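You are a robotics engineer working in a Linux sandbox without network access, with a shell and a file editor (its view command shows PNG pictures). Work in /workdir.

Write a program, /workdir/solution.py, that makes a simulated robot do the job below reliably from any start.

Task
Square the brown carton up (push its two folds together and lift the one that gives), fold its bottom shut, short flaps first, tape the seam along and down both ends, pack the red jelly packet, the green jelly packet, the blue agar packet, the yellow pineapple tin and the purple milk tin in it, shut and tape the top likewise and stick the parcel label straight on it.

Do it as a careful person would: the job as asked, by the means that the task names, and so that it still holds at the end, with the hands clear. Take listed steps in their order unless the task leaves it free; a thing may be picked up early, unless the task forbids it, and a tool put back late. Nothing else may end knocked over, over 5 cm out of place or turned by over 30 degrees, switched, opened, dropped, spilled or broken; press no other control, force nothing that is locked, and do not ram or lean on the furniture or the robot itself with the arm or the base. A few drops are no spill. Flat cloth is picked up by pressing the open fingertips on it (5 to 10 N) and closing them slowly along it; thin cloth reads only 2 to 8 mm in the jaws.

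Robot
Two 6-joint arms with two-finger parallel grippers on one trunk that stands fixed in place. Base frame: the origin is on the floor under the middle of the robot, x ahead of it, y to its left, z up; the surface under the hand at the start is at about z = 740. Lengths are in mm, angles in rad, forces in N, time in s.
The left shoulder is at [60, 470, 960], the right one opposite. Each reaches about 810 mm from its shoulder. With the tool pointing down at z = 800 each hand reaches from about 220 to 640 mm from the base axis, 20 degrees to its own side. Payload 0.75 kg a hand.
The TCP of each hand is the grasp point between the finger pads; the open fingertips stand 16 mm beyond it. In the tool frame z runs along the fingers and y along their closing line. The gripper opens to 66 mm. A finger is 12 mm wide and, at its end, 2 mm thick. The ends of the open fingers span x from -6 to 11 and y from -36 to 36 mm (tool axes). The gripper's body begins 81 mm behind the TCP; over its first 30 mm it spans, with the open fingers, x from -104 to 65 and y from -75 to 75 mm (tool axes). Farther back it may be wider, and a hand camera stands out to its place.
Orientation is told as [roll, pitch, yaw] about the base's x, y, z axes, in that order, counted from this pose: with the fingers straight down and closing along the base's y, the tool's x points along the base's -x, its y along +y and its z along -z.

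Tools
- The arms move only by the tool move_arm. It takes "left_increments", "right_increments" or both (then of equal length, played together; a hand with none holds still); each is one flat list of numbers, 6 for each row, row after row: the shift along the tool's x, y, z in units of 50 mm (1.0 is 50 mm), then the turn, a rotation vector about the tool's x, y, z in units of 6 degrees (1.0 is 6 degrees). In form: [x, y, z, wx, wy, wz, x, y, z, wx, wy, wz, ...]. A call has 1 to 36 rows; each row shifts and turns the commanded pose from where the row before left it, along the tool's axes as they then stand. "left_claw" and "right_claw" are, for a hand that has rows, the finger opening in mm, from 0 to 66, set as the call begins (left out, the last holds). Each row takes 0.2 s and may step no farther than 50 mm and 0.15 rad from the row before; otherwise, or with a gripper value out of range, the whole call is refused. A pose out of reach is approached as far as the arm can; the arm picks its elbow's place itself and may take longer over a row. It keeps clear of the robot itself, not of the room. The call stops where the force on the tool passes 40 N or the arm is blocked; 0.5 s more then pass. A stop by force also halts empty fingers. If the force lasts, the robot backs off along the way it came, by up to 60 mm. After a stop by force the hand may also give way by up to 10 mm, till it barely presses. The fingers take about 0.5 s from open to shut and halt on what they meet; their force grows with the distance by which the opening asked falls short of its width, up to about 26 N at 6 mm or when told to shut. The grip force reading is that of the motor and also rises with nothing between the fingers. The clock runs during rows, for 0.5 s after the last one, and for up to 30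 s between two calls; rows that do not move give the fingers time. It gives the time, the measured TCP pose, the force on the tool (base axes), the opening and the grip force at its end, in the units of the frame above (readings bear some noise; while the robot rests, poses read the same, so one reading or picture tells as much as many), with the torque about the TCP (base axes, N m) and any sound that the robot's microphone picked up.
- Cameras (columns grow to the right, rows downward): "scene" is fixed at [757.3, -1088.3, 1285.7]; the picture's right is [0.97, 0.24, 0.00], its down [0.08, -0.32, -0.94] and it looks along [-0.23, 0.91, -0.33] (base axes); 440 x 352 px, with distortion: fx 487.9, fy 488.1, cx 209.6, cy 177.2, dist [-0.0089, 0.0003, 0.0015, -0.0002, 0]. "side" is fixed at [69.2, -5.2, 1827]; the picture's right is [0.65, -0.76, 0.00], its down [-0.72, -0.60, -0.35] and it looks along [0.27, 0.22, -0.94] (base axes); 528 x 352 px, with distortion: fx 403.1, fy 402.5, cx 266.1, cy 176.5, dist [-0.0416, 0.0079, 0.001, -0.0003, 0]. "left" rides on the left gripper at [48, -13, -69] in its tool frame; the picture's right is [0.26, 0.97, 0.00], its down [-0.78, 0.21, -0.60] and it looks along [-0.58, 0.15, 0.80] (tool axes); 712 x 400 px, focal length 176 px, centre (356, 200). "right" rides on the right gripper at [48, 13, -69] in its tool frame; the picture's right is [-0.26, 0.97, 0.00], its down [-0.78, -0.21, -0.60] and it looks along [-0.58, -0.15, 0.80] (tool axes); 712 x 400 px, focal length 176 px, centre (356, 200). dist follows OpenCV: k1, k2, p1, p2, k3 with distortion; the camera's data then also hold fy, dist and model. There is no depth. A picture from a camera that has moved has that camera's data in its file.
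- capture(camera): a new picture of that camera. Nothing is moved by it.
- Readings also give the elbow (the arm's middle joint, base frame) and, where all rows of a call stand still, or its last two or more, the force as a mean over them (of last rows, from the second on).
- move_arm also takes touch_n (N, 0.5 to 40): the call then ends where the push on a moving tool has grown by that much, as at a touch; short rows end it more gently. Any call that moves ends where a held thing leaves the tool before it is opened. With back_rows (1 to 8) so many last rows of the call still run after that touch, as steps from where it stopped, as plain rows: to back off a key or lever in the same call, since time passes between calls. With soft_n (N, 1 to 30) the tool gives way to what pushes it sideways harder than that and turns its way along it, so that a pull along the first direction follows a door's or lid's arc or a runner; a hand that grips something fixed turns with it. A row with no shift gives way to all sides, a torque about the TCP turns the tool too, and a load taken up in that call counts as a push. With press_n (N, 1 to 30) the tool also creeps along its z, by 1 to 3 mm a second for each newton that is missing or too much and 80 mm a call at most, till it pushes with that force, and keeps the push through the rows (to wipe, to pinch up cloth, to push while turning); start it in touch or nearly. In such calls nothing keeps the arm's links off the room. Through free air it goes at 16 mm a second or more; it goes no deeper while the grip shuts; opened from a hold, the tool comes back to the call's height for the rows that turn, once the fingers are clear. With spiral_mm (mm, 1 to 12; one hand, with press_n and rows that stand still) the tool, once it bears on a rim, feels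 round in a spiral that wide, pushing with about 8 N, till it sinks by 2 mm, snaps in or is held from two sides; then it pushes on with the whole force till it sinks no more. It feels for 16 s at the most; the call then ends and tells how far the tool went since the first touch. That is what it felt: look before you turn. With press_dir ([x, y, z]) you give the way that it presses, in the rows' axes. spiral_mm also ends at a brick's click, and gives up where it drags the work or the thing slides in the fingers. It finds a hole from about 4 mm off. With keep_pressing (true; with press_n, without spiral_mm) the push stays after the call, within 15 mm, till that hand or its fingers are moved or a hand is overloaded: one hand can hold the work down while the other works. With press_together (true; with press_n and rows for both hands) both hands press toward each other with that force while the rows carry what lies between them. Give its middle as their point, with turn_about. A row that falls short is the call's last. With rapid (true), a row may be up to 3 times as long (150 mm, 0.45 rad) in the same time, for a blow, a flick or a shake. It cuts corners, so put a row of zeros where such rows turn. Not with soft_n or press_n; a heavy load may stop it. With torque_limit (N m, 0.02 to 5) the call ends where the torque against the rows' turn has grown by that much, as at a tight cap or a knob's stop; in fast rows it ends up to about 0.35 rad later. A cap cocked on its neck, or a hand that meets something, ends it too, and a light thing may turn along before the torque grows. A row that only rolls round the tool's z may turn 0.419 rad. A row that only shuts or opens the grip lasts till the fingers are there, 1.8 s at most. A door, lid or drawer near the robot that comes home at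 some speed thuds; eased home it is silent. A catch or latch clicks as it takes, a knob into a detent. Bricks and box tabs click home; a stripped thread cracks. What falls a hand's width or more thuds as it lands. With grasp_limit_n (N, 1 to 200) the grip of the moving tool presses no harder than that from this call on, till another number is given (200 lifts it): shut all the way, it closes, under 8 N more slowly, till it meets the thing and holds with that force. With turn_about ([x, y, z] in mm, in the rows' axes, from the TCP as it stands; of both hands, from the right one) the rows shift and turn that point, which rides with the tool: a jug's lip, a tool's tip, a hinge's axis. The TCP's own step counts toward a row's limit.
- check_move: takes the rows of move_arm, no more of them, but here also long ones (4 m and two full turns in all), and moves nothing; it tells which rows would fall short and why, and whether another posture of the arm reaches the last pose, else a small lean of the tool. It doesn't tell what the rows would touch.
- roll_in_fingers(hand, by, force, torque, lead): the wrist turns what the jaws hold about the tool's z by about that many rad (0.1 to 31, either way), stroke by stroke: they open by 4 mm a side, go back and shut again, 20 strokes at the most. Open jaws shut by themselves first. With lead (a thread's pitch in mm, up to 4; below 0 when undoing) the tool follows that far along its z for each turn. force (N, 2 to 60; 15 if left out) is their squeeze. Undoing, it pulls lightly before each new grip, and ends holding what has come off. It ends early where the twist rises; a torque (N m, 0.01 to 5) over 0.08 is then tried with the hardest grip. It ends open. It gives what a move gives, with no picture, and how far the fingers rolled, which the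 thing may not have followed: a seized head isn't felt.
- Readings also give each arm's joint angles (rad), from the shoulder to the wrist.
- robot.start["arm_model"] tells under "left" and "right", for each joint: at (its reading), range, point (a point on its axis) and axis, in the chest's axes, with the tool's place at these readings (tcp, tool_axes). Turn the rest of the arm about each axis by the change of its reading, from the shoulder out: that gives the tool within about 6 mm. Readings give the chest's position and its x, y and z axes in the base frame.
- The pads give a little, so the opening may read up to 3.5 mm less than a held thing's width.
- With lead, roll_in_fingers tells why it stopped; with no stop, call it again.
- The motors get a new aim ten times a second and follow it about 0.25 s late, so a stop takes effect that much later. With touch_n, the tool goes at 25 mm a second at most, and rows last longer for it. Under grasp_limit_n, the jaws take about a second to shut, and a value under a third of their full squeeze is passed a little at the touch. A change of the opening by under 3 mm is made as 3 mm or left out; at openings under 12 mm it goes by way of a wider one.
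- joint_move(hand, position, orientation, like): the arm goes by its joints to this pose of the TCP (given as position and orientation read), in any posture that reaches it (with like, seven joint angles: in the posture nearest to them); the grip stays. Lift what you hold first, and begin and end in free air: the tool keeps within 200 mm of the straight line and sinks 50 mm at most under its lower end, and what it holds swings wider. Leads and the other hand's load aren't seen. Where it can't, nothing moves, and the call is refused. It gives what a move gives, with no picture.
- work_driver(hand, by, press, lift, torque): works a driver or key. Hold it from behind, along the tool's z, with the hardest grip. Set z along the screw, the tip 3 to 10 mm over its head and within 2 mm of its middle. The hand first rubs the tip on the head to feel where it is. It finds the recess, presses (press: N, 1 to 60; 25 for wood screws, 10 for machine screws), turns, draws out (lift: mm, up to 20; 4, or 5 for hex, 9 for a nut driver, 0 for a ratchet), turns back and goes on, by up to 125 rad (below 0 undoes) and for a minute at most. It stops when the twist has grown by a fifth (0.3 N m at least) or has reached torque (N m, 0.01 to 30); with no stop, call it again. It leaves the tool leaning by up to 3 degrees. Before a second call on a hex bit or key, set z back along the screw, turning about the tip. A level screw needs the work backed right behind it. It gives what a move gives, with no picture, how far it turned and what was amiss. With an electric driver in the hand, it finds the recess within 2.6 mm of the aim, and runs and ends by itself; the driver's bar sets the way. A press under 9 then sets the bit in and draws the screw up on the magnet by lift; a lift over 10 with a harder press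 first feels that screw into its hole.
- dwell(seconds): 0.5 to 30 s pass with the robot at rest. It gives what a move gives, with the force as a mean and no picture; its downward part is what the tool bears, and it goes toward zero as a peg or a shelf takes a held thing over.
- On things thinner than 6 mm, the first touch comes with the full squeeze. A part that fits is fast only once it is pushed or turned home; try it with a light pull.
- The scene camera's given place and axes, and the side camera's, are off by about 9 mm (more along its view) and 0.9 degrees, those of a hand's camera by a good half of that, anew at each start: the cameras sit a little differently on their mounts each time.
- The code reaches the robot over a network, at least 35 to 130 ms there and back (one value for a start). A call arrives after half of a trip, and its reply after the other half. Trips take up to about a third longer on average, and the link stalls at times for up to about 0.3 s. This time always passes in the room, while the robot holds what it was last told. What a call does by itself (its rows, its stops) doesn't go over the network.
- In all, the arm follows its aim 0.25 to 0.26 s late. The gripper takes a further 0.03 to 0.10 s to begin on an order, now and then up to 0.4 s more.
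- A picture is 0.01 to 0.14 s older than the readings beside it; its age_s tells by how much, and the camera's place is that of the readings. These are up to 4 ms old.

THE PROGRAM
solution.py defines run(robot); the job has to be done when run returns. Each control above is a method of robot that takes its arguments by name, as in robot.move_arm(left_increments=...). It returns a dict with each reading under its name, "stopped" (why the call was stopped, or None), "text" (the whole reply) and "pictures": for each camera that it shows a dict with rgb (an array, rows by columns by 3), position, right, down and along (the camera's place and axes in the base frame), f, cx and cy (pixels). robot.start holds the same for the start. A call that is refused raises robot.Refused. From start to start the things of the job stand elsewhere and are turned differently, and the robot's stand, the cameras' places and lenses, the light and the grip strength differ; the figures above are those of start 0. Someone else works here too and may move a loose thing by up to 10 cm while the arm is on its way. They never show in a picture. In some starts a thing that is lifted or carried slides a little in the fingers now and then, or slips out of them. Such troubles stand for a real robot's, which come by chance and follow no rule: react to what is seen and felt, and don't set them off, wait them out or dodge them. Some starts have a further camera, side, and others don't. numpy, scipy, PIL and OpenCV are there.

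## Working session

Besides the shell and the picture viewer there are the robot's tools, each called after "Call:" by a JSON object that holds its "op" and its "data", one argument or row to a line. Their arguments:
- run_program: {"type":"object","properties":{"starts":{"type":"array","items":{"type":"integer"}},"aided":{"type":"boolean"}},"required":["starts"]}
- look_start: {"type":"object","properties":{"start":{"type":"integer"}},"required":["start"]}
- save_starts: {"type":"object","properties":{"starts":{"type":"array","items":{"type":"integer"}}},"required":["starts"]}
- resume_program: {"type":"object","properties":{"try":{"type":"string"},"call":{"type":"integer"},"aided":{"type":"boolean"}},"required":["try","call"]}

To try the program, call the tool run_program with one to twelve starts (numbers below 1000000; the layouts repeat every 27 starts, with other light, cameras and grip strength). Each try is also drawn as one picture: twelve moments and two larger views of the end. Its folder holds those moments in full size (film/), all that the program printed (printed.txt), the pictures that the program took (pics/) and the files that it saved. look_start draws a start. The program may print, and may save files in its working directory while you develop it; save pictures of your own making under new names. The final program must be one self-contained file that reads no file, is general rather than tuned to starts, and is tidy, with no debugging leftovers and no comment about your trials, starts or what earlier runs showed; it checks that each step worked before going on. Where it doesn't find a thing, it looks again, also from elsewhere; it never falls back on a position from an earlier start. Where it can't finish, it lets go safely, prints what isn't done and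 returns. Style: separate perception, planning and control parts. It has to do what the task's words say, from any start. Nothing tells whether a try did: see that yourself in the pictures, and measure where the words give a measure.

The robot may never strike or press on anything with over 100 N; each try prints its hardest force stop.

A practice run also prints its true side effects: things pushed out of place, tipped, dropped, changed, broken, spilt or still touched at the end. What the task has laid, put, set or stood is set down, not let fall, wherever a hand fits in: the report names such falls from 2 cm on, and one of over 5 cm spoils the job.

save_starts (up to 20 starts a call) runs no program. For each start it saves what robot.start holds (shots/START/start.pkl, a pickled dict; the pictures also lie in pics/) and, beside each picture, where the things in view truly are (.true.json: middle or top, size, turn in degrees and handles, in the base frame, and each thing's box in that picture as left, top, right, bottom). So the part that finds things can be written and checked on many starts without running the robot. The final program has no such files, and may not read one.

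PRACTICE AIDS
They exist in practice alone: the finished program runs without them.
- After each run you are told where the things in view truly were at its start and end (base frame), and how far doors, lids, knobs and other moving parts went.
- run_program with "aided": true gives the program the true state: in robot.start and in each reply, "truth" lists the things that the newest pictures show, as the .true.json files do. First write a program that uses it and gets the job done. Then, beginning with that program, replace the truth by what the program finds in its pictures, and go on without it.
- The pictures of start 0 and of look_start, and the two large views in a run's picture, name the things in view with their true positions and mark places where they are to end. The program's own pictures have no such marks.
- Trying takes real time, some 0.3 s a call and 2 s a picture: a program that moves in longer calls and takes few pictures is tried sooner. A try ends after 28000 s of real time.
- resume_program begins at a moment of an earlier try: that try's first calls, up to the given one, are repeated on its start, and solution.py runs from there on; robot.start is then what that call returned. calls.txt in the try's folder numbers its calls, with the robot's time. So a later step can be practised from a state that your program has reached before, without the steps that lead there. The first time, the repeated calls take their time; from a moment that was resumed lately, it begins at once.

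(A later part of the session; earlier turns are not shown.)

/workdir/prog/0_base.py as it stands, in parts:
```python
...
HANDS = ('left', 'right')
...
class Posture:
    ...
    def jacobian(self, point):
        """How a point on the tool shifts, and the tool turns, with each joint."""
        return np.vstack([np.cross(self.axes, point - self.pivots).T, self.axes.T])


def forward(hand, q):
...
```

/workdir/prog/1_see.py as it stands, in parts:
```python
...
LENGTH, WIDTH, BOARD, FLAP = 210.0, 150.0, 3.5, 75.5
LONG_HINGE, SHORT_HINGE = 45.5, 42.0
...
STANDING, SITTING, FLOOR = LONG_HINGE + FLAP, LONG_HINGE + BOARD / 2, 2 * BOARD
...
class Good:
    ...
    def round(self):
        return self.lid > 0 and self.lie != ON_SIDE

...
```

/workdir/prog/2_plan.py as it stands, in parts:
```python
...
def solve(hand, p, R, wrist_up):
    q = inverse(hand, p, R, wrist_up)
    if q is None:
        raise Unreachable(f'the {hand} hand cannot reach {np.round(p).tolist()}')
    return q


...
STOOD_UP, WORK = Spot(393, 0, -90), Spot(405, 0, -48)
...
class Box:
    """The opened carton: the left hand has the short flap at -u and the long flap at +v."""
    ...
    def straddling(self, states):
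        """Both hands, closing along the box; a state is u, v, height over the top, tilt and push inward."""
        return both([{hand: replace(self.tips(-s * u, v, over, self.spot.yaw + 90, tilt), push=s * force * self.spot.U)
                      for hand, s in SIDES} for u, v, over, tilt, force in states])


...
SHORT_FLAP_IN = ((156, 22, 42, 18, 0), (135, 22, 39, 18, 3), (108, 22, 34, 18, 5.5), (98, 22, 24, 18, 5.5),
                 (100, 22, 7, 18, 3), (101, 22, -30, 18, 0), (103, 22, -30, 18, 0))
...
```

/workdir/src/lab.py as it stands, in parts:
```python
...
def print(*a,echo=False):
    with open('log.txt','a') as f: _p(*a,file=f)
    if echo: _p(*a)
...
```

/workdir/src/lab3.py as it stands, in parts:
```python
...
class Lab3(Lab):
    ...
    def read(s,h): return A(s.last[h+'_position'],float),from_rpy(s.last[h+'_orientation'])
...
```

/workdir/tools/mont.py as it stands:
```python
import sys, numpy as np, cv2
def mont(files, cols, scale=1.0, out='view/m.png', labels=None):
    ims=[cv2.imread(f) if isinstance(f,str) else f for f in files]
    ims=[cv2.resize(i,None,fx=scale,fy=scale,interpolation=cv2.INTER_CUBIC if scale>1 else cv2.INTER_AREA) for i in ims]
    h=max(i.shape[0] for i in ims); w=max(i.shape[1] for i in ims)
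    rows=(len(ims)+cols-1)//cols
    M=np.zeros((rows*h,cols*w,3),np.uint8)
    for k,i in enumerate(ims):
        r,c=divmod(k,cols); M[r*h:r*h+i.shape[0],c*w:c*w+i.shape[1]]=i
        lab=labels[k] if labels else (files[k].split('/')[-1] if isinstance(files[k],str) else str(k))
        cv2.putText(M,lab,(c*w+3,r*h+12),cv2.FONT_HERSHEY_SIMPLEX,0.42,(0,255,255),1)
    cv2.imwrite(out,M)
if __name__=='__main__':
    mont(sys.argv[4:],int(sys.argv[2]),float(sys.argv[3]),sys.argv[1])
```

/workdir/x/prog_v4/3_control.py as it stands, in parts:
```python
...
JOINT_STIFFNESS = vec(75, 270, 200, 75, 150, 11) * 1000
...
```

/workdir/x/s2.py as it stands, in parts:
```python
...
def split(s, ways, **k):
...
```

Call:
{"op": "run_program", "data": {
  "starts": [1032,1033],
  "aided": true
}}

```text
start 1032: the program ran to its end; ended at 243 s after 120 calls; force stops 0; side effects: none; picture: runs/146_start1032/film.png
truly, at the start (base frame, mm): brown carton middle [436.0, 23.0, 742.0], turned -77.0 degrees; red jelly packet middle [348.0, 277.0, 755.0], turned -92.0 degrees; brown carton inside top [397.0, 14.0, 818.0], turned -77.0 degrees; green jelly packet middle [415.0, 260.0, 755.0], turned -90.0 degrees; blue agar packet middle [434.0, 402.0, 752.0], turned -75.0 degrees; yellow pineapple tin middle [314.0, 392.0, 758.0], turned -85.0 degrees; purple milk tin middle [379.0, -428.0, 757.0], turned -95.0 degrees; parcel label middle [555.0, 304.0, 815.0], turned -66.0 degrees; label feeder middle [579.0, 314.0, 777.0], turned -66.0 degrees; brown carton left bottom flap middle [351.0, 34.0, 748.0], turned to 0.0 degrees (shut 90.0, open 0.0); brown carton front bottom flap middle [354.0, 4.0, 742.0], turned to 0.0 degrees (shut 90.0, open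 0.0); brown carton left wall middle [429.0, 52.0, 748.0], turned to 2.0 degrees (shut 90.0, open 0.0); brown carton back bottom flap middle [387.0, -142.0, 751.0], turned to 0.0 degrees (shut 90.0, open 0.0); brown carton left top flap middle [507.0, 70.0, 748.0], turned to 0.0 degrees (shut 90.0, open 0.0); brown carton right bottom flap middle [398.0, -171.0, 744.0], turned to -0.0 degrees (shut 90.0, open 0.0); brown carton back wall middle [469.0, -124.0, 751.0], turned to 178.0 degrees (shut 90.0, open 0.0)
truly, at the end (base frame, mm): brown carton middle [348.0, -51.0, 861.0], turned -48.0 degrees; red jelly packet middle [348.0, 277.0, 755.0], turned -92.0 degrees; brown carton inside top [405.0, 1.0, 901.0], turned -48.0 degrees; green jelly packet middle [415.0, 260.0, 755.0], turned -90.0 degrees; blue agar packet middle [434.0, 402.0, 752.0], turned -75.0 degrees; yellow pineapple tin middle [314.0, 392.0, 758.0], turned -85.0 degrees; purple milk tin middle [379.0, -428.0, 757.0], turned -95.0 degrees; parcel label middle [555.0, 304.0, 815.0], turned -66.0 degrees; brown carton front bottom flap middle [370.0, -30.0, 931.0], turned to 52.1 degrees (shut 90.0, open 0.0); brown carton back bottom flap middle [444.0, 27.0, 931.0], turned to 52.2 degrees (shut 90.0, open 0.0); brown carton left bottom flap middle [360.0, 48.0, 901.0], turned to 94.0 degrees (shut 90.0, open 0.0); brown carton right bottom flap middle [455.0, -52.0, 897.0], turned to 98.9 degrees (shut 90.0, open 0.0); brown carton left wall middle [335.0, 78.0, 861.0], turned to 87.4 degrees (shut 90.0, open 0.0); brown carton right wall middle [479.0, -81.0, 861.0], turned to 87.4 degrees (shut 90.0, open 0.0); brown carton back wall middle [466.0, 48.0, 861.0], turned to 92.6 degrees (shut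 90.0, open 0.0); brown carton left top flap middle [335.0, 78.0, 782.0], turned to 0.0 degrees (shut 90.0, open 0.0)
truly, parts that move: brown carton left bottom flap turns from 90 (shut) to 0 (open) degrees: 0 at the start, -1.5 to 172 on the way, 94 at the end; brown carton front bottom flap turns from 90 (shut) to 0 (open) degrees: 0 at the start, -1.4 to 90.4 on the way, 52.1 at the end; brown carton left wall turns from 90 (shut) to 0 (open) degrees: 2 at the start, 2 to 135 on the way, 87.4 at the end; brown carton back bottom flap turns from 90 (shut) to 0 (open) degrees: 0 at the start, -1.5 to 90.6 on the way, 52.2 at the end; brown carton left top flap turns from 90 (shut) to 0 (open) degrees: 0 at the start, 0 to 0 on the way, 0 at the end; brown carton right bottom flap turns from 90 (shut) to 0 (open) degrees: -0 at the start, -1.3 to 172 on the way, 98.9 at the end; brown carton back wall turns from 90 (shut) to 0 (open) degrees: 178 at the start, 45 to 178 on the way, 92.6 at the end; brown carton back top flap turns from 90 (shut) to 0 (open) degrees: 0 at the start, 0 to 1.7 on the way, 1.7 at the end
survey 36; park_gun 52; square 77; stand_up 93; fold_bottom 120;

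start 1033: the program ran to its end; ended at 235 s after 120 calls; force stops 0; side effects: none; picture: runs/146_start1033/film.png
truly, at the start (base frame, mm): brown carton middle [440.0, -13.0, 742.0], turned -96.0 degrees; red jelly packet middle [299.0, 198.0, 755.0], turned -99.0 degrees; brown carton inside top [401.0, -9.0, 818.0], turned -96.0 degrees; green jelly packet middle [414.0, 221.0, 755.0], turned -92.0 degrees; blue agar packet middle [407.0, 323.0, 752.0], turned -88.0 degrees; yellow pineapple tin middle [320.0, 332.0, 758.0], turned -97.0 degrees; purple milk tin middle [369.0, -496.0, 757.0], turned -90.0 degrees; parcel label middle [583.0, 287.0, 815.0], turned -105.0 degrees; brown carton back bottom flap middle [341.0, -153.0, 751.0], turned to 0.0 degrees (shut 90.0, open 0.0); brown carton front bottom flap middle [357.0, -4.0, 742.0], turned to 0.0 degrees (shut 90.0, open 0.0); brown carton left bottom flap middle [364.0, 26.0, 748.0], turned to 0.0 degrees (shut 90.0, open 0.0); brown carton right bottom flap middle [342.0, -183.0, 744.0], turned to -0.0 degrees (shut 90.0, open 0.0); brown carton back wall middle [425.0, -162.0, 751.0], turned to 178.0 degrees (shut 90.0, open 0.0); brown carton left wall middle [444.0, 17.0, 748.0], turned to 2.0 degrees (shut 90.0, open 0.0); brown carton right wall middle [421.0, -192.0, 744.0], turned to 2.0 degrees (shut 90.0, open 0.0); label feeder middle [608.0, 280.0, 777.0], turned -105.0 degrees
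truly, at the end (base frame, mm): brown carton middle [344.0, -54.0, 861.0], turned -45.0 degrees; red jelly packet middle [299.0, 198.0, 755.0], turned -99.0 degrees; brown carton inside top [398.0, 0.0, 901.0], turned -45.0 degrees; green jelly packet middle [414.0, 221.0, 755.0], turned -92.0 degrees; blue agar packet middle [407.0, 323.0, 752.0], turned -88.0 degrees; yellow pineapple tin middle [320.0, 332.0, 758.0], turned -97.0 degrees; purple milk tin middle [369.0, -496.0, 757.0], turned -90.0 degrees; parcel label middle [583.0, 287.0, 815.0], turned -105.0 degrees; brown carton front bottom flap middle [365.0, -33.0, 931.0], turned to 52.1 degrees (shut 90.0, open 0.0); brown carton back bottom flap middle [436.0, 29.0, 931.0], turned to 52.2 degrees (shut 90.0, open 0.0); brown carton left bottom flap middle [351.0, 46.0, 899.0], turned to 96.5 degrees (shut 90.0, open 0.0); brown carton right bottom flap middle [450.0, -50.0, 897.0], turned to 98.6 degrees (shut 90.0, open 0.0); brown carton left wall middle [325.0, 74.0, 861.0], turned to 87.5 degrees (shut 90.0, open 0.0); brown carton back wall middle [457.0, 50.0, 861.0], turned to 92.5 degrees (shut 90.0, open 0.0); brown carton right wall middle [476.0, -78.0, 861.0], turned to 87.5 degrees (shut 90.0, open 0.0); brown carton left top flap middle [325.0, 74.0, 782.0], turned to 0.0 degrees (shut 90.0, open 0.0)
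truly, parts that move: brown carton back bottom flap turns from 90 (shut) to 0 (open) degrees: 0 at the start, -1.5 to 90.5 on the way, 52.2 at the end; brown carton front bottom flap turns from 90 (shut) to 0 (open) degrees: 0 at the start, -1.5 to 90.5 on the way, 52.1 at the end; brown carton left bottom flap turns from 90 (shut) to 0 (open) degrees: 0 at the start, -1 to 172 on the way, 96.5 at the end; brown carton right bottom flap turns from 90 (shut) to 0 (open) degrees: -0 at the start, -1.1 to 172 on the way, 98.6 at the end; brown carton back wall turns from 90 (shut) to 0 (open) degrees: 178 at the start, 45 to 178 on the way, 92.5 at the end; brown carton left wall turns from 90 (shut) to 0 (open) degrees: 2 at the start, 2 to 135 on the way, 87.5 at the end; brown carton right wall turns from 90 (shut) to 0 (open) degrees: 2 at the start, 2 to 135 on the way, 87.5 at the end; brown carton right top flap turns from 90 (shut) to 0 (open) degrees: -0 at the start, -0 to -0 on the way, -0 at the end
survey 36; park_gun 52; square 77; stand_up 93; fold_bottom 120;
```

```bash
cd /workdir && python3 -c "
from PIL import Image
rows=[]
for s in (1032,1033):
    import glob
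    f=sorted(glob.glob(f'runs/145_start{s}/pics/1*.png'))
    print([x[-13:] for x in f])
    rows.append(f[:6])
W=Image.new('RGB',(712*2,400*3))
for i,x in enumerate(rows[0]): W.paste(Image.open(x),((i%2)*712,(i//2)*400))
W.save('view/a.png')
W=Image.new('RGB',(712*2,400*3))
for i,x in enumerate(rows[1]): W.paste(Image.open(x),((i%2)*712,(i//2)*400))
W.save('view/b.png')
"; cut -c1-100 runs/145_start1033/calls.txt | sed -n 90,112p | tr '\n' ';'; echo; grep -A32 "DONE stand_up" runs/146_start1032/log.txt | cut -c1-200
```

```text
['/115_left.png', '116_right.png', '/124_left.png', '125_right.png', '/137_left.png', '138_right.png', '/144_left.png', '145_right.png', '/157_left.png', '158_right.png', '/164_left.png', '165_right.png', '/176_left.png', '177_right.png']
['/115_left.png', '116_right.png', '/124_left.png', '125_right.png', '/137_left.png', '138_right.png', '/144_left.png', '145_right.png', '/157_left.png', '158_right.png', '/164_left.png', '165_right.png', '/176_left.png', '177_right.png']
90 182.0 s move_arm;91 186.2 s move_arm;92 186.2 s capture;93 186.3 s capture;94 190.7 s move_arm;95 194.8 s move_arm;96 202.6 s move_arm;97 204.8 s move_arm;98 207.2 s move_arm;99 211.4 s move_arm;100 211.5 s capture;101 211.6 s capture;102 217.1 s move_arm;103 218.7 s move_arm;104 222.2 s move_arm;105 224.0 s move_arm;106 225.6 s move_arm;107 227.3 s joint_move;108 228.9 s move_arm;109 230.7 s joint_move;110 233.4 s move_arm;111 233.5 s capture;112 233.6 s capture;
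DONE stand_up 93 [347.0, -56.0, 861.0] y-48 t90 sh 90 b:1,0,0,-1 t:0,-0,0,0
#94 fold_bottom l [305 117 1008] e[1 0 -2] F[-4 8 -3] g66/0 | r [514 -119 1011] e[2 -2 1] F[-7 -5 -2] g66/0  
      T [347.0, -56.0, 861.0] y-48 t90 sh 90 b:1,0,0,-1 t:?,?,?,0
#96 fold_bottom l [353 85 900] e[3 -1 6] F[ 5 -11 4] g66/1 | r [487 -66 898] e[0 2 5] F[0 2 6] g66/0  
      T [348.0, -56.0, 861.0] y-48 t90 sh 88 b:?,119,-2,124 t:?,-0,?,0
#98 fold_bottom l [352 87 899] e[2 1 6] F[1 -3 1] g5/13 | r [489 -70 891] e[2 -2 -2] F[-5 -4 1] g6/26  
      T [346.0, -56.0, 861.0] y-49 t90 sh 89 b:?,172,-1,172 t:?,-0,?,0
#100 fold_bottom l [352 86 900] e[2 0 6] F[-2 5 -1] g51/0 | r [486 -68 891] e[-1 -1 -2] F[-5 -4 2] g50/0  
      T [347.0, -56.0, 861.0] y-49 t90 sh 89 b:?,137,-1,130 t:?,-0,?,0
#102 fold_bottom l [329 91 1014] e[0 1 -1] F[0 0 -5] g50/0 | r [488 -90 1015] e[0 0 1] F[9 8 1] g50/0  
      T [346.0, -55.0, 861.0] y-49 t90 sh 89 b:-1,99,-1,94 t:?,?,?,0
#104 fold_bottom l [368 114 1102] e[1 -1 0] F[8 -6 4] g66/0 | r [370 -118 1101] e[2 1 -2] F[6 6 3] g66/0  
      T [346.0, -55.0, 861.0] y-49 t90 sh 89 b:-1,99,-1,94 t:?,?,?,0
   fit card [406  -2 -48  89  -2  92  -1  93] m0.91 n342 s0.5
#108 fold_bottom l [471 92 1019] e[3 1 -1] F[-9 4 -1] g6/0 | r [345 -95 1018] e[1 -1 -1] F[1 1 2] g5/0  
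      T [346.0, -55.0, 861.0] y-49 t90 sh 89 b:-1,99,-1,94 t:0,?,?,?
#110 fold_bottom l [482 76 975] e[1 1 0] F[-8 5 0] g6/0 | r [333 -81 975] e[1 -2 -1] F[1 0 3] g5/0  
      T [346.0, -55.0, 861.0] y-49 t90 sh 89 b:-1,99,-1,94 t:0,?,?,?
#112 fold_bottom l [420 20 925] e[-2 -3 1] F[2 -1 12] g6/0 | r [391 -26 925] e[1 1 2] F[-4 -3 9] g5/0  
      T [349.0, -50.0, 861.0] y-48 t90 sh 87 b:90,99,90,94 t:-1,?,?,?
#115 fold_bottom l [433 72 1013] e[2 0 -1] F[8 -6 0] g6/0 | r [380 -76 1014] e[-1 0 -1] F[8 5 -1] g5/0  
      T [348.0, -51.0, 861.0] y-48 t90 sh 87 b:52,99,52,94 t:?,?,2,?
#117 fold_bottom l [370 114 1071] e[2 -1 0] F[6 -6 2] g66/0 | r [369 -119 1069] e[1 0 -1] F[2 2 -3] g66/0  
      T [348.0, -51.0, 861.0] y-48 t90 sh 87 b:52,99,52,94 t:?,?,?,0
   fit card [408   1 -48  88  52  83  53  82] m0.97 n348 s0.5
DONE fold_bottom 120 [348.0, -51.0, 861.0] y-48 t90 sh 87 b:52,99,52,94 t:-1,-0,2,0
```

View /workdir/view/a.png

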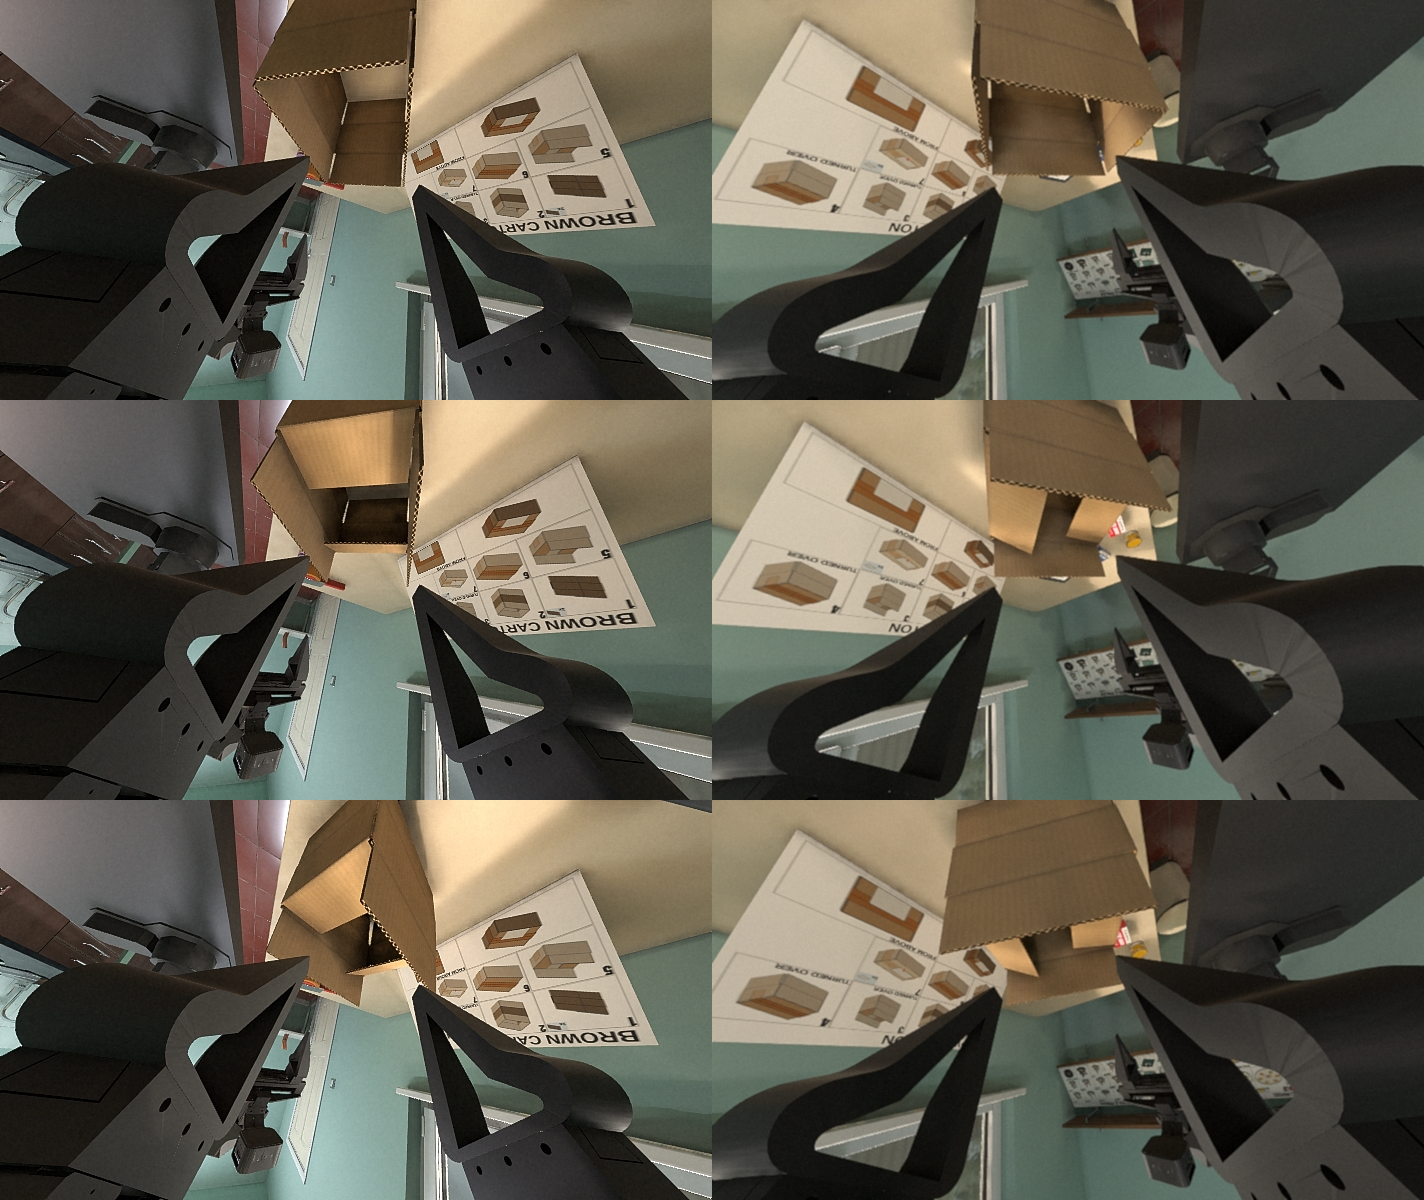

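```bash
cd /workdir && for d in runs/145_start10* runs/146_start10*; do echo -n "$d: "; python3 - <<E
L=[l.split() for l in open('$d/calls.txt')]
t=[float(l[1]) for l in L]
# find the run of calls after stand_up
k=[i for i,l in enumerate(L) if l[3]=='capture']
print(len(L), ' '.join('%d:%.1f%s'%(i+1,t[i]-t[i-1],'c' if L[i][3]=='capture' else '') for i in range(90,min(112,len(L)))))
E
done; cat dev/lib.py | head -80
```

```text
runs/145_start1032: 151 91:4.2 92:0.1c 93:0.1c 94:4.4 95:4.3 96:7.6 97:1.6 98:2.4 99:4.3 100:0.1c 101:0.1c 102:6.3 103:1.6 104:3.6 105:1.8 106:1.6 107:1.8 108:1.6 109:1.9 110:2.8 111:0.1c 112:0.1c
runs/145_start1033: 151 91:4.2 92:0.0c 93:0.1c 94:4.4 95:4.1 96:7.8 97:2.2 98:2.4 99:4.2 100:0.1c 101:0.1c 102:5.5 103:1.6 104:3.5 105:1.8 106:1.6 107:1.7 108:1.6 109:1.8 110:2.7 111:0.1c 112:0.1c
runs/145_start1034: 423 91:1.0 92:4.2 93:0.1c 94:0.1c 95:4.4 96:4.2 97:8.1 98:2.3 99:2.5 100:4.2 101:0.1c 102:0.1c 103:6.8 104:1.6 105:4.8 106:5.6 107:2.8 108:3.3 109:0.1c 110:0.1c 111:6.4 112:0.1c
runs/145_start1035: 360 91:4.2 92:0.1c 93:0.0c 94:4.3 95:4.2 96:7.6 97:2.4 98:2.4 99:4.2 100:0.0c 101:0.1c 102:6.3 103:1.6 104:4.8 105:5.5 106:2.8 107:2.4 108:0.0c 109:0.1c 110:6.6 111:0.1c 112:2.7
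runs/145_start1036: 455 91:3.0 92:0.0c 93:0.1c 94:3.0 95:0.1c 96:0.0c 97:3.0 98:0.0c 99:0.1c 100:3.4 101:0.0c 102:0.1c 103:3.2 104:0.1c 105:0.0c 106:3.9 107:0.0c 108:0.1c 109:5.9 110:2.4 111:1.2 112:4.3
runs/145_start1037: 367 91:2.5 92:1.0 93:4.2 94:0.1c 95:0.1c 96:4.4 97:4.2 98:7.6 99:2.4 100:2.4 101:4.2 102:0.1c 103:0.1c 104:7.1 105:1.6 106:4.8 107:5.5 108:2.8 109:3.7 110:0.1c 111:0.0c 112:6.2
runs/145_start1038: 366 91:1.0 92:4.2 93:0.1c 94:0.0c 95:4.4 96:4.2 97:5.8 98:2.0 99:2.4 100:4.2 101:0.1c 102:0.0c 103:4.8 104:1.6 105:4.9 106:5.6 107:2.9 108:2.8 109:0.1c 110:0.1c 111:6.7 112:0.0c
runs/145_start1039: 362 91:1.6 92:0.9 93:4.2 94:0.1c 95:0.0c 96:4.4 97:4.1 98:7.6 99:1.6 100:2.3 101:4.2 102:0.1c 103:0.1c 104:6.7 105:1.6 106:4.8 107:5.5 108:2.8 109:2.4 110:0.0c 111:0.1c 112:6.0
runs/145_start1040: 363 91:0.9 92:4.2 93:0.1c 94:0.0c 95:4.3 96:4.2 97:7.6 98:1.7 99:2.4 100:4.2 101:0.0c 102:0.1c 103:6.3 104:1.6 105:4.7 106:5.6 107:2.8 108:2.8 109:0.0c 110:0.1c 111:6.1 112:0.0c
runs/145_start1041: 392 91:2.5 92:1.0 93:4.3 94:0.1c 95:0.2c 96:4.4 97:4.3 98:6.0 99:2.1 100:2.4 101:4.2 102:0.1c 103:0.2c 104:5.2 105:1.6 106:5.0 107:5.6 108:2.8 109:3.3 110:0.1c 111:0.1c 112:6.4
runs/146_start1032: 120 91:4.2 92:0.1c 93:0.1c 94:4.4 95:0.1c 96:4.3 97:0.1c 98:7.6 99:0.1c 100:2.1 101:0.1c 102:2.4 103:0.1c 104:4.3 105:0.1c 106:0.1c 107:0.1c 108:6.4 109:0.1c 110:1.6 111:0.1c 112:4.9
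runs/146_start1033: 120 91:4.2 92:0.0c 93:0.1c 94:4.4 95:0.0c 96:4.2 97:0.1c 98:6.6 99:0.1c 100:2.0 101:0.0c 102:2.4 103:0.1c 104:4.2 105:0.1c 106:0.1c 107:0.1c 108:5.4 109:0.1c 110:1.6 111:0.0c 112:4.8
import sys,glob,json,pickle,time
for f in sorted(glob.glob('/workdir/prog/[0-9]_*.py')): exec(compile(open(f).read(),f,'exec'))
np.set_printoptions(precision=2,suppress=True,linewidth=220)
sys.path.insert(0,'/workdir/tools')
from mont import mont
def rdir(r,s='*'): return sorted(glob.glob(f'/workdir/runs/{r:03d}_start{s}'))[0]
def records(d):
    f=open(d+'/views.pkl','rb'); out=[]
    while True:
        try: out.append(pickle.load(f))
        except EOFError: break
    for cam in ('left','right','scene','side'):
        rs=[r for r in out if r['cam']==cam]; fs=sorted(glob.glob(f'{d}/pics/*_{cam}.png'),key=lambda f:int(f.split('/')[-1].split('_')[0]))
        for r,f in zip(rs[::-1],fs[::-1]): r['file']=f
    return out
def rgb(r): return cv2.imread(r['file'])[:,:,::-1].copy()
def mkview(r,cal):
    h=r['cam']; v=View(h,read_joints(r['reply'],h),r['reply'][h+'_finger_gap'],dict(r['pic'],rgb=rgb(r)),cal); v.rec=r; return v
def alltruth(recs):
    T={}
    for r in recs[::-1]: T.update(r['seen'])
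    return T
def draw(view,model,kind=None,k=2,reach=3,crop=None):
    im=cv2.resize(view.rgb[:,:,::-1].astype(np.uint8),None,fx=k,fy=k,interpolation=cv2.INTER_CUBIC)
    o=outline_of(view,model)
    cl=find_edges(view,o,kind,reach) if kind and len(o.part) else None
    for i,u in enumerate(o.pixels):
        c=(255,0,0) if cl is None or cl[2][i] else (0,255,0) if cl[1][i]>0 and abs(cl[0][i])<1.5 else (0,0,255)
        cv2.circle(im,tuple(np.rint((u+.5)*k*16-8).astype(int).tolist()),14,c,-1,cv2.LINE_AA,4)
    return im[:250*k] if crop is None else im[crop[1]*k:crop[3]*k,crop[0]*k:crop[2]*k]
SETS=[(74,7)]+[(75,s) for s in (42,56,64,72,48,79)]
def calof(d):
    cal=Calibration(); cal.__dict__.update(pickle.load(open(d+'/after_survey.pkl','rb'))['cal']); return cal
def jobof(d,stage): return pickle.load(open(f'{d}/after_{stage}.pkl','rb'))['job']
```

```bash
cd /workdir && cat > solution.py <<'E'
def run(robot):
    import numpy as np
    for n in range(2):
        for cam in ('scene', 'left', 'right'):
            r = robot.capture(camera=cam)
            T = {t['name']: t for t in r.get('truth', [])}
            print(cam, {k[13:]: round(t['now']) for k, t in T.items() if 'now' in t}, T.get('brown carton', {}).get('centre'), T.get('brown carton', {}).get('yaw'))
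        s = robot.start
        print({k: s[k] for k in s if any(w in k for w in ('position', 'force', 'gap', 'stopped', 'time'))})
        break
    print(robot.start['text'][:600])
E
```

```text
(no output)
```

Call:
{"op": "resume_program", "data": {
  "try": "145_start1032",
  "call": 96,
  "aided": true
}}

```text
start 1032: the program ran to its end; ended at 210 s after 3 calls; force stops 0; side effects: pc carton right is still touched; pc carton left is still touched; pc carton left bottom is still touched; pc carton right bottom is still touched; picture: runs/147_start1032/film.png
truly, at the start (base frame, mm): brown carton middle [436.0, 23.0, 742.0], turned -77.0 degrees; red jelly packet middle [348.0, 277.0, 755.0], turned -92.0 degrees; brown carton inside top [397.0, 14.0, 818.0], turned -77.0 degrees; green jelly packet middle [415.0, 260.0, 755.0], turned -90.0 degrees; blue agar packet middle [434.0, 402.0, 752.0], turned -75.0 degrees; yellow pineapple tin middle [314.0, 392.0, 758.0], turned -85.0 degrees; purple milk tin middle [379.0, -428.0, 757.0], turned -95.0 degrees; parcel label middle [555.0, 304.0, 815.0], turned -66.0 degrees; label feeder middle [579.0, 314.0, 777.0], turned -66.0 degrees; brown carton left bottom flap middle [351.0, 34.0, 748.0], turned to 0.0 degrees (shut 90.0, open 0.0); brown carton front bottom flap middle [354.0, 4.0, 742.0], turned to 0.0 degrees (shut 90.0, open 0.0); brown carton left wall middle [429.0, 52.0, 748.0], turned to 2.0 degrees (shut 90.0, open 0.0); brown carton back bottom flap middle [387.0, -142.0, 751.0], turned to 0.0 degrees (shut 90.0, open 0.0); brown carton left top flap middle [507.0, 70.0, 748.0], turned to 0.0 degrees (shut 90.0, open 0.0); brown carton right bottom flap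 middle [398.0, -171.0, 744.0], turned to -0.0 degrees (shut 90.0, open 0.0); brown carton back wall middle [469.0, -124.0, 751.0], turned to 178.0 degrees (shut 90.0, open 0.0)
truly, at the end (base frame, mm): brown carton middle [344.0, -48.0, 861.0], turned -47.0 degrees; red jelly packet middle [348.0, 277.0, 755.0], turned -92.0 degrees; brown carton inside top [401.0, 3.0, 901.0], turned -47.0 degrees; green jelly packet middle [415.0, 260.0, 755.0], turned -90.0 degrees; blue agar packet middle [434.0, 402.0, 752.0], turned -75.0 degrees; yellow pineapple tin middle [314.0, 392.0, 758.0], turned -85.0 degrees; purple milk tin middle [379.0, -428.0, 757.0], turned -95.0 degrees; parcel label middle [555.0, 304.0, 815.0], turned -66.0 degrees; brown carton left bottom flap middle [334.0, 76.0, 865.0], turned to 172.0 degrees (shut 90.0, open 0.0); brown carton right bottom flap middle [451.0, -49.0, 900.0], turned to 95.2 degrees (shut 90.0, open 0.0); brown carton left wall middle [331.0, 80.0, 861.0], turned to 87.4 degrees (shut 90.0, open 0.0); brown carton right wall middle [475.0, -78.0, 861.0], turned to 87.4 degrees (shut 90.0, open 0.0); brown carton back bottom flap middle [463.0, 51.0, 945.0], turned to -1.5 degrees (shut 90.0, open 0.0); brown carton left top flap middle [331.0, 80.0, 781.0], turned to 0.0 degrees (shut 90.0, open 0.0); brown carton back wall middle [462.0, 51.0, 861.0], turned to 92.6 degrees (shut 90.0, open 0.0); brown carton right top flap middle [475.0, -78.0, 781.0], turned to -0.1 degrees (shut 90.0, open 0.0)
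truly, parts that move: brown carton left bottom flap turns from 90 (shut) to 0 (open) degrees: 0 at the start, -1.9 to 172 on the way, 172 at the end; brown carton front bottom flap turns from 90 (shut) to 0 (open) degrees: 0 at the start, -1.5 to 2.4 on the way, -1.5 at the end; brown carton left wall turns from 90 (shut) to 0 (open) degrees: 2 at the start, 2 to 135 on the way, 87.4 at the end; brown carton back bottom flap turns from 90 (shut) to 0 (open) degrees: 0 at the start, -1.5 to 0.1 on the way, -1.5 at the end; brown carton left top flap turns from 90 (shut) to 0 (open) degrees: 0 at the start, 0 to 0 on the way, 0 at the end; brown carton right bottom flap turns from 90 (shut) to 0 (open) degrees: -0 at the start, -2.2 to 95.2 on the way, 95.2 at the end; brown carton back wall turns from 90 (shut) to 0 (open) degrees: 178 at the start, 45 to 178 on the way, 92.6 at the end; brown carton back top flap turns from 90 (shut) to 0 (open) degrees: 0 at the start, -0.1 to 6 on the way, 5.1 at the end
scene {'left bottom flap': 172, 'right bottom flap': 95, 'left wall': 87, 'right wall': 87, 'back bottom flap': -2, 'left top flap': 0, 'back wall': 93, 'right top flap': 0} [344.0, -48.0, 861.0] -48.0
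left {'left bottom flap': 172, 'right bottom flap': 95, 'left wall': 87, 'right wall': 87, 'back bottom flap': -2, 'left top flap': 0, 'back wall': 93, 'right top flap': 0} [344.0, -48.0, 861.0] -47.0
right {'left bottom flap': 172, 'right bottom flap': 95, 'left wall': 87, 'right wall': 87, 'back bottom flap': -2, 'left top flap': 0, 'back wall': 93, 'right top flap': 0} [344.0, -48.0, 861.0] -47.0
{'stopped': None, 'time': 209.4, 'left_position': [343.0, 91.9, 898.8], 'left_force': [1.3, -0.3, 0.5], 'left_mean force': [3.75, -4.24, 0.61], 'left_finger_gap': 5.3, 'left_finger_force': 14.1, 'right_position': [482.2, -62.6, 918.5], 'right_force': [-4.2, -5.0, 15.6], 'right_mean force': [-2.3, -1.84, 16.73], 'right_finger_gap': 12.9, 'right_finger_force': 10.2, 'chest position': [-0.2, 0.1, 960.1]}
time: 209.4
left_position: [343.0, 91.9, 898.8]
left_orientation: [0.012, -0.298, 0.756]
left_force: [1.3, -0.3, 0.5]
left_mean force: [3.75, -4.24, 0.61]
left_wrist_torque: [0.01, -0.14, -0.04]
left_finger_gap: 5.3
left_finger_force: 14.1
left_joint angles: [1.047, 0.525, 0.0, 1.386, -0.295, 1.325, 1.89]
left_elbow: [161.0, 295.2, 1190.1]
right_position: [482.2, -62.6, 918.5]
right_orientation: [-0.043, -0.349, 0.82]
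right_force: [-4.2, -5.0, 15.6]
right_mean force: [-2.3, -1.84, 16.73]
right_wrist_torque: [0.22, -0.03, 0.04]
right_finger_gap: 12.9
right_finger_force: 10.2
right_joint angles:
```

Call:
{"op": "resume_program", "data": {
  "try": "145_start1033",
  "call": 95,
  "aided": true
}}

```text
start 1033: the program ran to its end; ended at 195 s after 3 calls; force stops 0; side effects: pc carton right is still touched; pc carton left bottom is still touched; pc carton right bottom is still touched; picture: runs/148_start1033/film.png
truly, at the start (base frame, mm): brown carton middle [440.0, -13.0, 742.0], turned -96.0 degrees; red jelly packet middle [299.0, 198.0, 755.0], turned -99.0 degrees; brown carton inside top [401.0, -9.0, 818.0], turned -96.0 degrees; green jelly packet middle [414.0, 221.0, 755.0], turned -92.0 degrees; blue agar packet middle [407.0, 323.0, 752.0], turned -88.0 degrees; yellow pineapple tin middle [320.0, 332.0, 758.0], turned -97.0 degrees; purple milk tin middle [369.0, -496.0, 757.0], turned -90.0 degrees; parcel label middle [583.0, 287.0, 815.0], turned -105.0 degrees; brown carton back bottom flap middle [341.0, -153.0, 751.0], turned to 0.0 degrees (shut 90.0, open 0.0); brown carton front bottom flap middle [357.0, -4.0, 742.0], turned to 0.0 degrees (shut 90.0, open 0.0); brown carton left bottom flap middle [364.0, 26.0, 748.0], turned to 0.0 degrees (shut 90.0, open 0.0); brown carton right bottom flap middle [342.0, -183.0, 744.0], turned to -0.0 degrees (shut 90.0, open 0.0); brown carton back wall middle [425.0, -162.0, 751.0], turned to 178.0 degrees (shut 90.0, open 0.0); brown carton left wall middle [444.0, 17.0, 748.0], turned to 2.0 degrees (shut 90.0, open 0.0); brown carton right wall middle [421.0, -192.0, 744.0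], turned to 2.0 degrees (shut 90.0, open 0.0); label feeder middle [608.0, 280.0, 777.0], turned -105.0 degrees
truly, at the end (base frame, mm): brown carton middle [360.0, -52.0, 861.0], turned -46.0 degrees; red jelly packet middle [299.0, 198.0, 755.0], turned -99.0 degrees; brown carton inside top [416.0, 1.0, 901.0], turned -46.0 degrees; green jelly packet middle [414.0, 221.0, 755.0], turned -92.0 degrees; blue agar packet middle [407.0, 323.0, 752.0], turned -88.0 degrees; yellow pineapple tin middle [320.0, 332.0, 758.0], turned -97.0 degrees; purple milk tin middle [369.0, -496.0, 757.0], turned -90.0 degrees; parcel label middle [583.0, 287.0, 815.0], turned -105.0 degrees; brown carton right bottom flap middle [467.0, -50.0, 901.0], turned to 92.1 degrees (shut 90.0, open 0.0); brown carton left wall middle [344.0, 76.0, 861.0], turned to 87.5 degrees (shut 90.0, open 0.0); brown carton left bottom flap middle [364.0, 53.0, 880.0], turned to 126.6 degrees (shut 90.0, open 0.0); brown carton right wall middle [492.0, -78.0, 861.0], turned to 87.5 degrees (shut 90.0, open 0.0); brown carton back bottom flap middle [476.0, 50.0, 945.0], turned to -1.5 degrees (shut 90.0, open 0.0); brown carton back wall middle [476.0, 49.0, 861.0], turned to 92.5 degrees (shut 90.0, open 0.0); brown carton left top flap middle [344.0, 76.0, 781.0], turned to 0.0 degrees (shut 90.0, open 0.0); brown carton front bottom flap middle [360.0, -52.0, 945.0], turned to -0.5 degrees (shut 90.0, open 0.0)
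truly, parts that move: brown carton back bottom flap turns from 90 (shut) to 0 (open) degrees: 0 at the start, -1.5 to 0.4 on the way, -1.5 at the end; brown carton front bottom flap turns from 90 (shut) to 0 (open) degrees: 0 at the start, -0.5 to 3.1 on the way, -0.5 at the end; brown carton left bottom flap turns from 90 (shut) to 0 (open) degrees: 0 at the start, -1.1 to 126.6 on the way, 126.6 at the end; brown carton right bottom flap turns from 90 (shut) to 0 (open) degrees: -0 at the start, -1.1 to 92.1 on the way, 92.1 at the end; brown carton back wall turns from 90 (shut) to 0 (open) degrees: 178 at the start, 45 to 178 on the way, 92.5 at the end; brown carton left wall turns from 90 (shut) to 0 (open) degrees: 2 at the start, 2 to 135 on the way, 87.5 at the end; brown carton right wall turns from 90 (shut) to 0 (open) degrees: 2 at the start, 2 to 135 on the way, 87.5 at the end; brown carton right top flap turns from 90 (shut) to 0 (open) degrees: -0 at the start, -0 to -0 on the way, 0 at the end
scene {'right bottom flap': 92, 'left wall': 88, 'left bottom flap': 127, 'right wall': 88, 'back bottom flap': -2, 'back wall': 92, 'left top flap': 0, 'front bottom flap': 0} [360.0, -52.0, 861.0] -46.0
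left {'right bottom flap': 92, 'left wall': 88, 'left bottom flap': 127, 'right wall': 88, 'back bottom flap': -2, 'back wall': 92, 'left top flap': 0, 'front bottom flap': 0} [360.0, -52.0, 861.0] -46.0
right {'right bottom flap': 92, 'left wall': 88, 'left bottom flap': 127, 'right wall': 88, 'back bottom flap': -2, 'back wall': 92, 'left top flap': 0, 'front bottom flap': 0} [360.0, -52.0, 861.0] -46.0
{'stopped': None, 'time': 194.8, 'left_position': [352.1, 87.2, 900.7], 'left_force': [7.2, -10.5, 3.3], 'left_finger_gap': 65.9, 'left_finger_force': 0.8, 'right_position': [481.8, -47.4, 919.2], 'right_force': [0.6, 6.3, 22.9], 'right_finger_gap': 65.7, 'right_finger_force': 0.1, 'chest position': [-0.3, -0.1, 959.8]}
time: 194.8
left_position: [352.1, 87.2, 900.7]
left_orientation: [-0.028, -0.332, 0.772]
left_force: [7.2, -10.5, 3.3]
left_wrist_torque: [0.07, 0.09, 0.15]
left_finger_gap: 65.9
left_finger_force: 0.8
left_joint angles: [1.052, 0.536, 0.0, 1.368, -0.34, 1.311, 1.918]
left_elbow: [160.9, 291.8, 1187.9]
right_position: [481.8, -47.4, 919.2]
right_orientation: [0.012, -0.351, 0.755]
right_force: [0.6, 6.3, 22.9]
right_wrist_torque: [-0.57, -0.18, -0.21]
right_finger_gap: 65.7
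right_finger_force: 0.1
right_joint angles: [0.785, 0.668, 0.0, 1.075, 0.003, 1.047, 0.024]
right_elbow: [225.0, -305.0,
```

Call:
{"op": "resume_program", "data": {
  "try": "148_start1033",
  "call": 94,
  "aided": true
}}

```text
start 1033: the program ran to its end; ended at 191 s after 3 calls; force stops 0; side effects: none; picture: runs/149_start1033/film.png
truly, at the start (base frame, mm): brown carton middle [440.0, -13.0, 742.0], turned -96.0 degrees; red jelly packet middle [299.0, 198.0, 755.0], turned -99.0 degrees; brown carton inside top [401.0, -9.0, 818.0], turned -96.0 degrees; green jelly packet middle [414.0, 221.0, 755.0], turned -92.0 degrees; blue agar packet middle [407.0, 323.0, 752.0], turned -88.0 degrees; yellow pineapple tin middle [320.0, 332.0, 758.0], turned -97.0 degrees; purple milk tin middle [369.0, -496.0, 757.0], turned -90.0 degrees; parcel label middle [583.0, 287.0, 815.0], turned -105.0 degrees; brown carton back bottom flap middle [341.0, -153.0, 751.0], turned to 0.0 degrees (shut 90.0, open 0.0); brown carton front bottom flap middle [357.0, -4.0, 742.0], turned to 0.0 degrees (shut 90.0, open 0.0); brown carton left bottom flap middle [364.0, 26.0, 748.0], turned to 0.0 degrees (shut 90.0, open 0.0); brown carton right bottom flap middle [342.0, -183.0, 744.0], turned to -0.0 degrees (shut 90.0, open 0.0); brown carton back wall middle [425.0, -162.0, 751.0], turned to 178.0 degrees (shut 90.0, open 0.0); brown carton left wall middle [444.0, 17.0, 748.0], turned to 2.0 degrees (shut 90.0, open 0.0); brown carton right wall middle [421.0, -192.0, 744.0], turned to 2.0 degrees (shut 90.0, open 0.0); label feeder middle [608.0, 280.0, 777.0], turned -105.0 degrees
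truly, at the end (base frame, mm): brown carton middle [347.0, -50.0, 861.0], turned -47.0 degrees; red jelly packet middle [299.0, 198.0, 755.0], turned -99.0 degrees; brown carton inside top [403.0, 2.0, 901.0], turned -47.0 degrees; green jelly packet middle [414.0, 221.0, 755.0], turned -92.0 degrees; blue agar packet middle [407.0, 323.0, 752.0], turned -88.0 degrees; yellow pineapple tin middle [320.0, 332.0, 758.0], turned -97.0 degrees; purple milk tin middle [369.0, -496.0, 757.0], turned -90.0 degrees; parcel label middle [583.0, 287.0, 815.0], turned -105.0 degrees; brown carton left bottom flap middle [331.0, 79.0, 941.0], turned to 0.4 degrees (shut 90.0, open 0.0); brown carton right bottom flap middle [477.0, -77.0, 941.0], turned to -0.0 degrees (shut 90.0, open 0.0); brown carton left wall middle [331.0, 79.0, 861.0], turned to 88.5 degrees (shut 90.0, open 0.0); brown carton right wall middle [478.0, -77.0, 861.0], turned to 88.5 degrees (shut 90.0, open 0.0); brown carton back bottom flap middle [461.0, 52.0, 945.0], turned to 0.4 degrees (shut 90.0, open 0.0); brown carton front bottom flap middle [348.0, -50.0, 945.0], turned to 1.1 degrees (shut 90.0, open 0.0); brown carton back wall middle [462.0, 52.0, 861.0], turned to 91.5 degrees (shut 90.0, open 0.0); brown carton left top flap middle [331.0, 79.0, 782.0], turned to 0.0 degrees (shut 90.0, open 0.0)
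truly, parts that move: brown carton back bottom flap turns from 90 (shut) to 0 (open) degrees: 0 at the start, 0 to 0.4 on the way, 0.4 at the end; brown carton front bottom flap turns from 90 (shut) to 0 (open) degrees: 0 at the start, 0 to 3.1 on the way, 1.1 at the end; brown carton left bottom flap turns from 90 (shut) to 0 (open) degrees: 0 at the start, -1.1 to 2.2 on the way, 0.4 at the end; brown carton right bottom flap turns from 90 (shut) to 0 (open) degrees: -0 at the start, -1.1 to 0.1 on the way, -0 at the end; brown carton back wall turns from 90 (shut) to 0 (open) degrees: 178 at the start, 45 to 178 on the way, 91.5 at the end; brown carton left wall turns from 90 (shut) to 0 (open) degrees: 2 at the start, 2 to 135 on the way, 88.5 at the end; brown carton right wall turns from 90 (shut) to 0 (open) degrees: 2 at the start, 2 to 135 on the way, 88.5 at the end; brown carton right top flap turns from 90 (shut) to 0 (open) degrees: -0 at the start, -0 to -0 on the way, 0 at the end
scene {'left bottom flap': 0, 'right bottom flap': 0, 'left wall': 88, 'right wall': 88, 'back bottom flap': 0, 'front bottom flap': 1, 'back wall': 92, 'left top flap': 0} [347.0, -50.0, 861.0] -47.0
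left {'left bottom flap': 0, 'right bottom flap': 0, 'left wall': 88, 'right wall': 88, 'back bottom flap': 0, 'front bottom flap': 1, 'back wall': 92, 'left top flap': 0} [347.0, -50.0, 861.0] -47.0
right {'left bottom flap': 0, 'right bottom flap': 0, 'left wall': 88, 'right wall': 88, 'back bottom flap': 0, 'front bottom flap': 1, 'back wall': 92, 'left top flap': 0} [347.0, -50.0, 861.0] -47.0
{'stopped': None, 'time': 190.7, 'left_position': [299.7, 116.1, 1010.6], 'left_force': [-2.5, 5.8, -2.3], 'left_finger_gap': 65.9, 'left_finger_force': 0.1, 'right_position': [514.7, -112.3, 1010.0], 'right_force': [-8.4, -6.2, -2.6], 'right_finger_gap': 65.8, 'right_finger_force': 0.1, 'chest position': [0.1, -0.1, 959.8]}
time: 190.7
left_position: [299.7, 116.1, 1010.6]
left_orientation: [-0.004, -0.449, 0.751]
left_force: [-2.5, 5.8, -2.3]
left_wrist_torque: [-0.1, 0.12, -0.03]
left_finger_gap: 65.9
left_finger_force: 0.1
left_joint angles: [1.168, 0.318, 0.0, 1.372, -0.421, 1.607, 1.934]
left_elbow: [118.9, 331.8, 1225.9]
right_position: [514.7, -112.3, 1010.0]
right_orientation: [0.011, -0.424, 0.729]
right_force: [-8.4, -6.2, -2.6]
right_wrist_torque: [0.18, -0.13, 0.0]
right_finger_gap: 65.8
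right_finger_force: 0.1
right_joint angles: [0.653, 0.503, 0.0, 1.075, 0.047, 1.143, -0.091]
right_elbow: [216.0, -
```

```bash
cd /workdir && grep -A14 "DONE stand_up" runs/146_start1033/log.txt | cut -c1-200; grep -B4 "DONE stand_up" runs/146_start1033/log.txt | cut -c1-200; cat > /tmp/k.py <<'E'
exec(open('/workdir/dev/lib.py').read())
box=Box(WORK,STANDING)
print(LENGTH,WIDTH,BOARD,FLAP,STANDING,box.top,SHORT_HINGE,LONG_HINGE)
w=box.straddling(SHORT_FLAP_IN)
for h in HANDS:
    way=w[h][3]; q=solve(h,way.p,way.R,False); P=forward(h,q); J=P.jacobian(P.p)[:3]
    C=J@np.diag(1/JOINT_STIFFNESS)@J.T; B=np.array([WORK.U,WORK.V,Z]); print(h,q); print(B@C@B.T)
E
python3 /tmp/k.py
```

```text
DONE stand_up 93 [344.0, -54.0, 861.0] y-46 t90 sh 88 b:1,-0,0,0 t:?,-0,0,0
#94 fold_bottom l [298 116 1009] e[1 1 0] F[-4 9 -2] g66/0 | r [508 -115 1012] e[1 1 2] F[-9 -6 -4] g66/0  
      T [344.0, -54.0, 861.0] y-46 t90 sh 88 b:1,-0,0,0 t:?,?,?,0
#96 fold_bottom l [346 86 899] e[3 1 5] F[ 6 -10 3] g66/1 | r [481 -64 899] e[0 4 6] F[2 3 6] g66/0  
      T [348.0, -55.0, 861.0] y-46 t90 sh 88 b:?,118,-2,124 t:?,-0,?,0
#98 fold_bottom l [345 87 898] e[2 2 4] F[2 -5 3] g6/12 | r [485 -71 893] e[3 -3 0] F[-1 -1 3] g6/26  
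      T [345.0, -55.0, 861.0] y-46 t90 sh 88 b:?,172,-1,172 t:?,-0,?,0
#100 fold_bottom l [346 87 898] e[2 2 5] F[-2 4 0] g50/0 | r [482 -68 893] e[1 0 0] F[-2 -1 0] g50/0  
      T [345.0, -55.0, 861.0] y-46 t90 sh 88 b:?,136,-1,132 t:?,-0,?,0
#102 fold_bottom l [323 89 1016] e[1 1 1] F[0 -2 -4] g50/0 | r [484 -90 1016] e[2 0 1] F[9 8 2] g50/0  
      T [345.0, -54.0, 861.0] y-46 t90 sh 88 b:-2,99,-1,97 t:?,-0,?,?
#104 fold_bottom l [363 114 1101] e[1 0 -1] F[7 -6 2] g66/0 | r [363 -119 1101] e[1 1 -1] F[6 5 2] g66/0  
      T [345.0, -54.0, 861.0] y-46 t90 sh 88 b:-2,99,-1,97 t:?,?,?,0
   fit card [403  -1 -46  88  -2  97  -1  95] m0.86 n374 s0.5
#108 fold_bottom l [460 93 1020] e[-1 -1 0] F[-8 5 -1] g4/0 | r [347 -99 1020] e[1 -2 1] F[0 0 3] g4/0  
#89 stand_up l [334 79 963] e[0 0 2] F[-3 5 -1] g30/0 | r [477 -78 963] e[1 2 2] F[3 2 1] g30/0  
#90 stand_up l [333 80 1009] e[0 1 1] F[-1 -1 -5] g30/0 | r [477 -79 1009] e[1 0 1] F[2 0 -4] g30/0  
#91 stand_up l [367 117 1102] e[0 0 -1] F[7 -7 4] g66/0 | r [368 -117 1103] e[1 0 0] F[6 6 2] g66/0  
   fit card [400  -3 -48  90   1   0  -1   0] m0.81 n293 s0.6
DONE stand_up 93 [344.0, -54.0, 861.0] y-46 t90 sh 88 b:1,-0,0,0 t:?,-0,0,0
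210.0 150.0 3.5 75.5 121.0 168.25 42.0 45.5
left [-1.05  0.51  1.25  0.31  1.46 -1.83]
[[0.59 0.26 0.38]
 [0.26 3.57 0.07]
 [0.38 0.07 1.3 ]]
right [ 0.77  0.64  1.02 -0.01  1.17  0.04]
[[ 5.06  0.16 -0.01]
 [ 0.16  0.48  0.5 ]
 [-0.01  0.5   1.96]]
```

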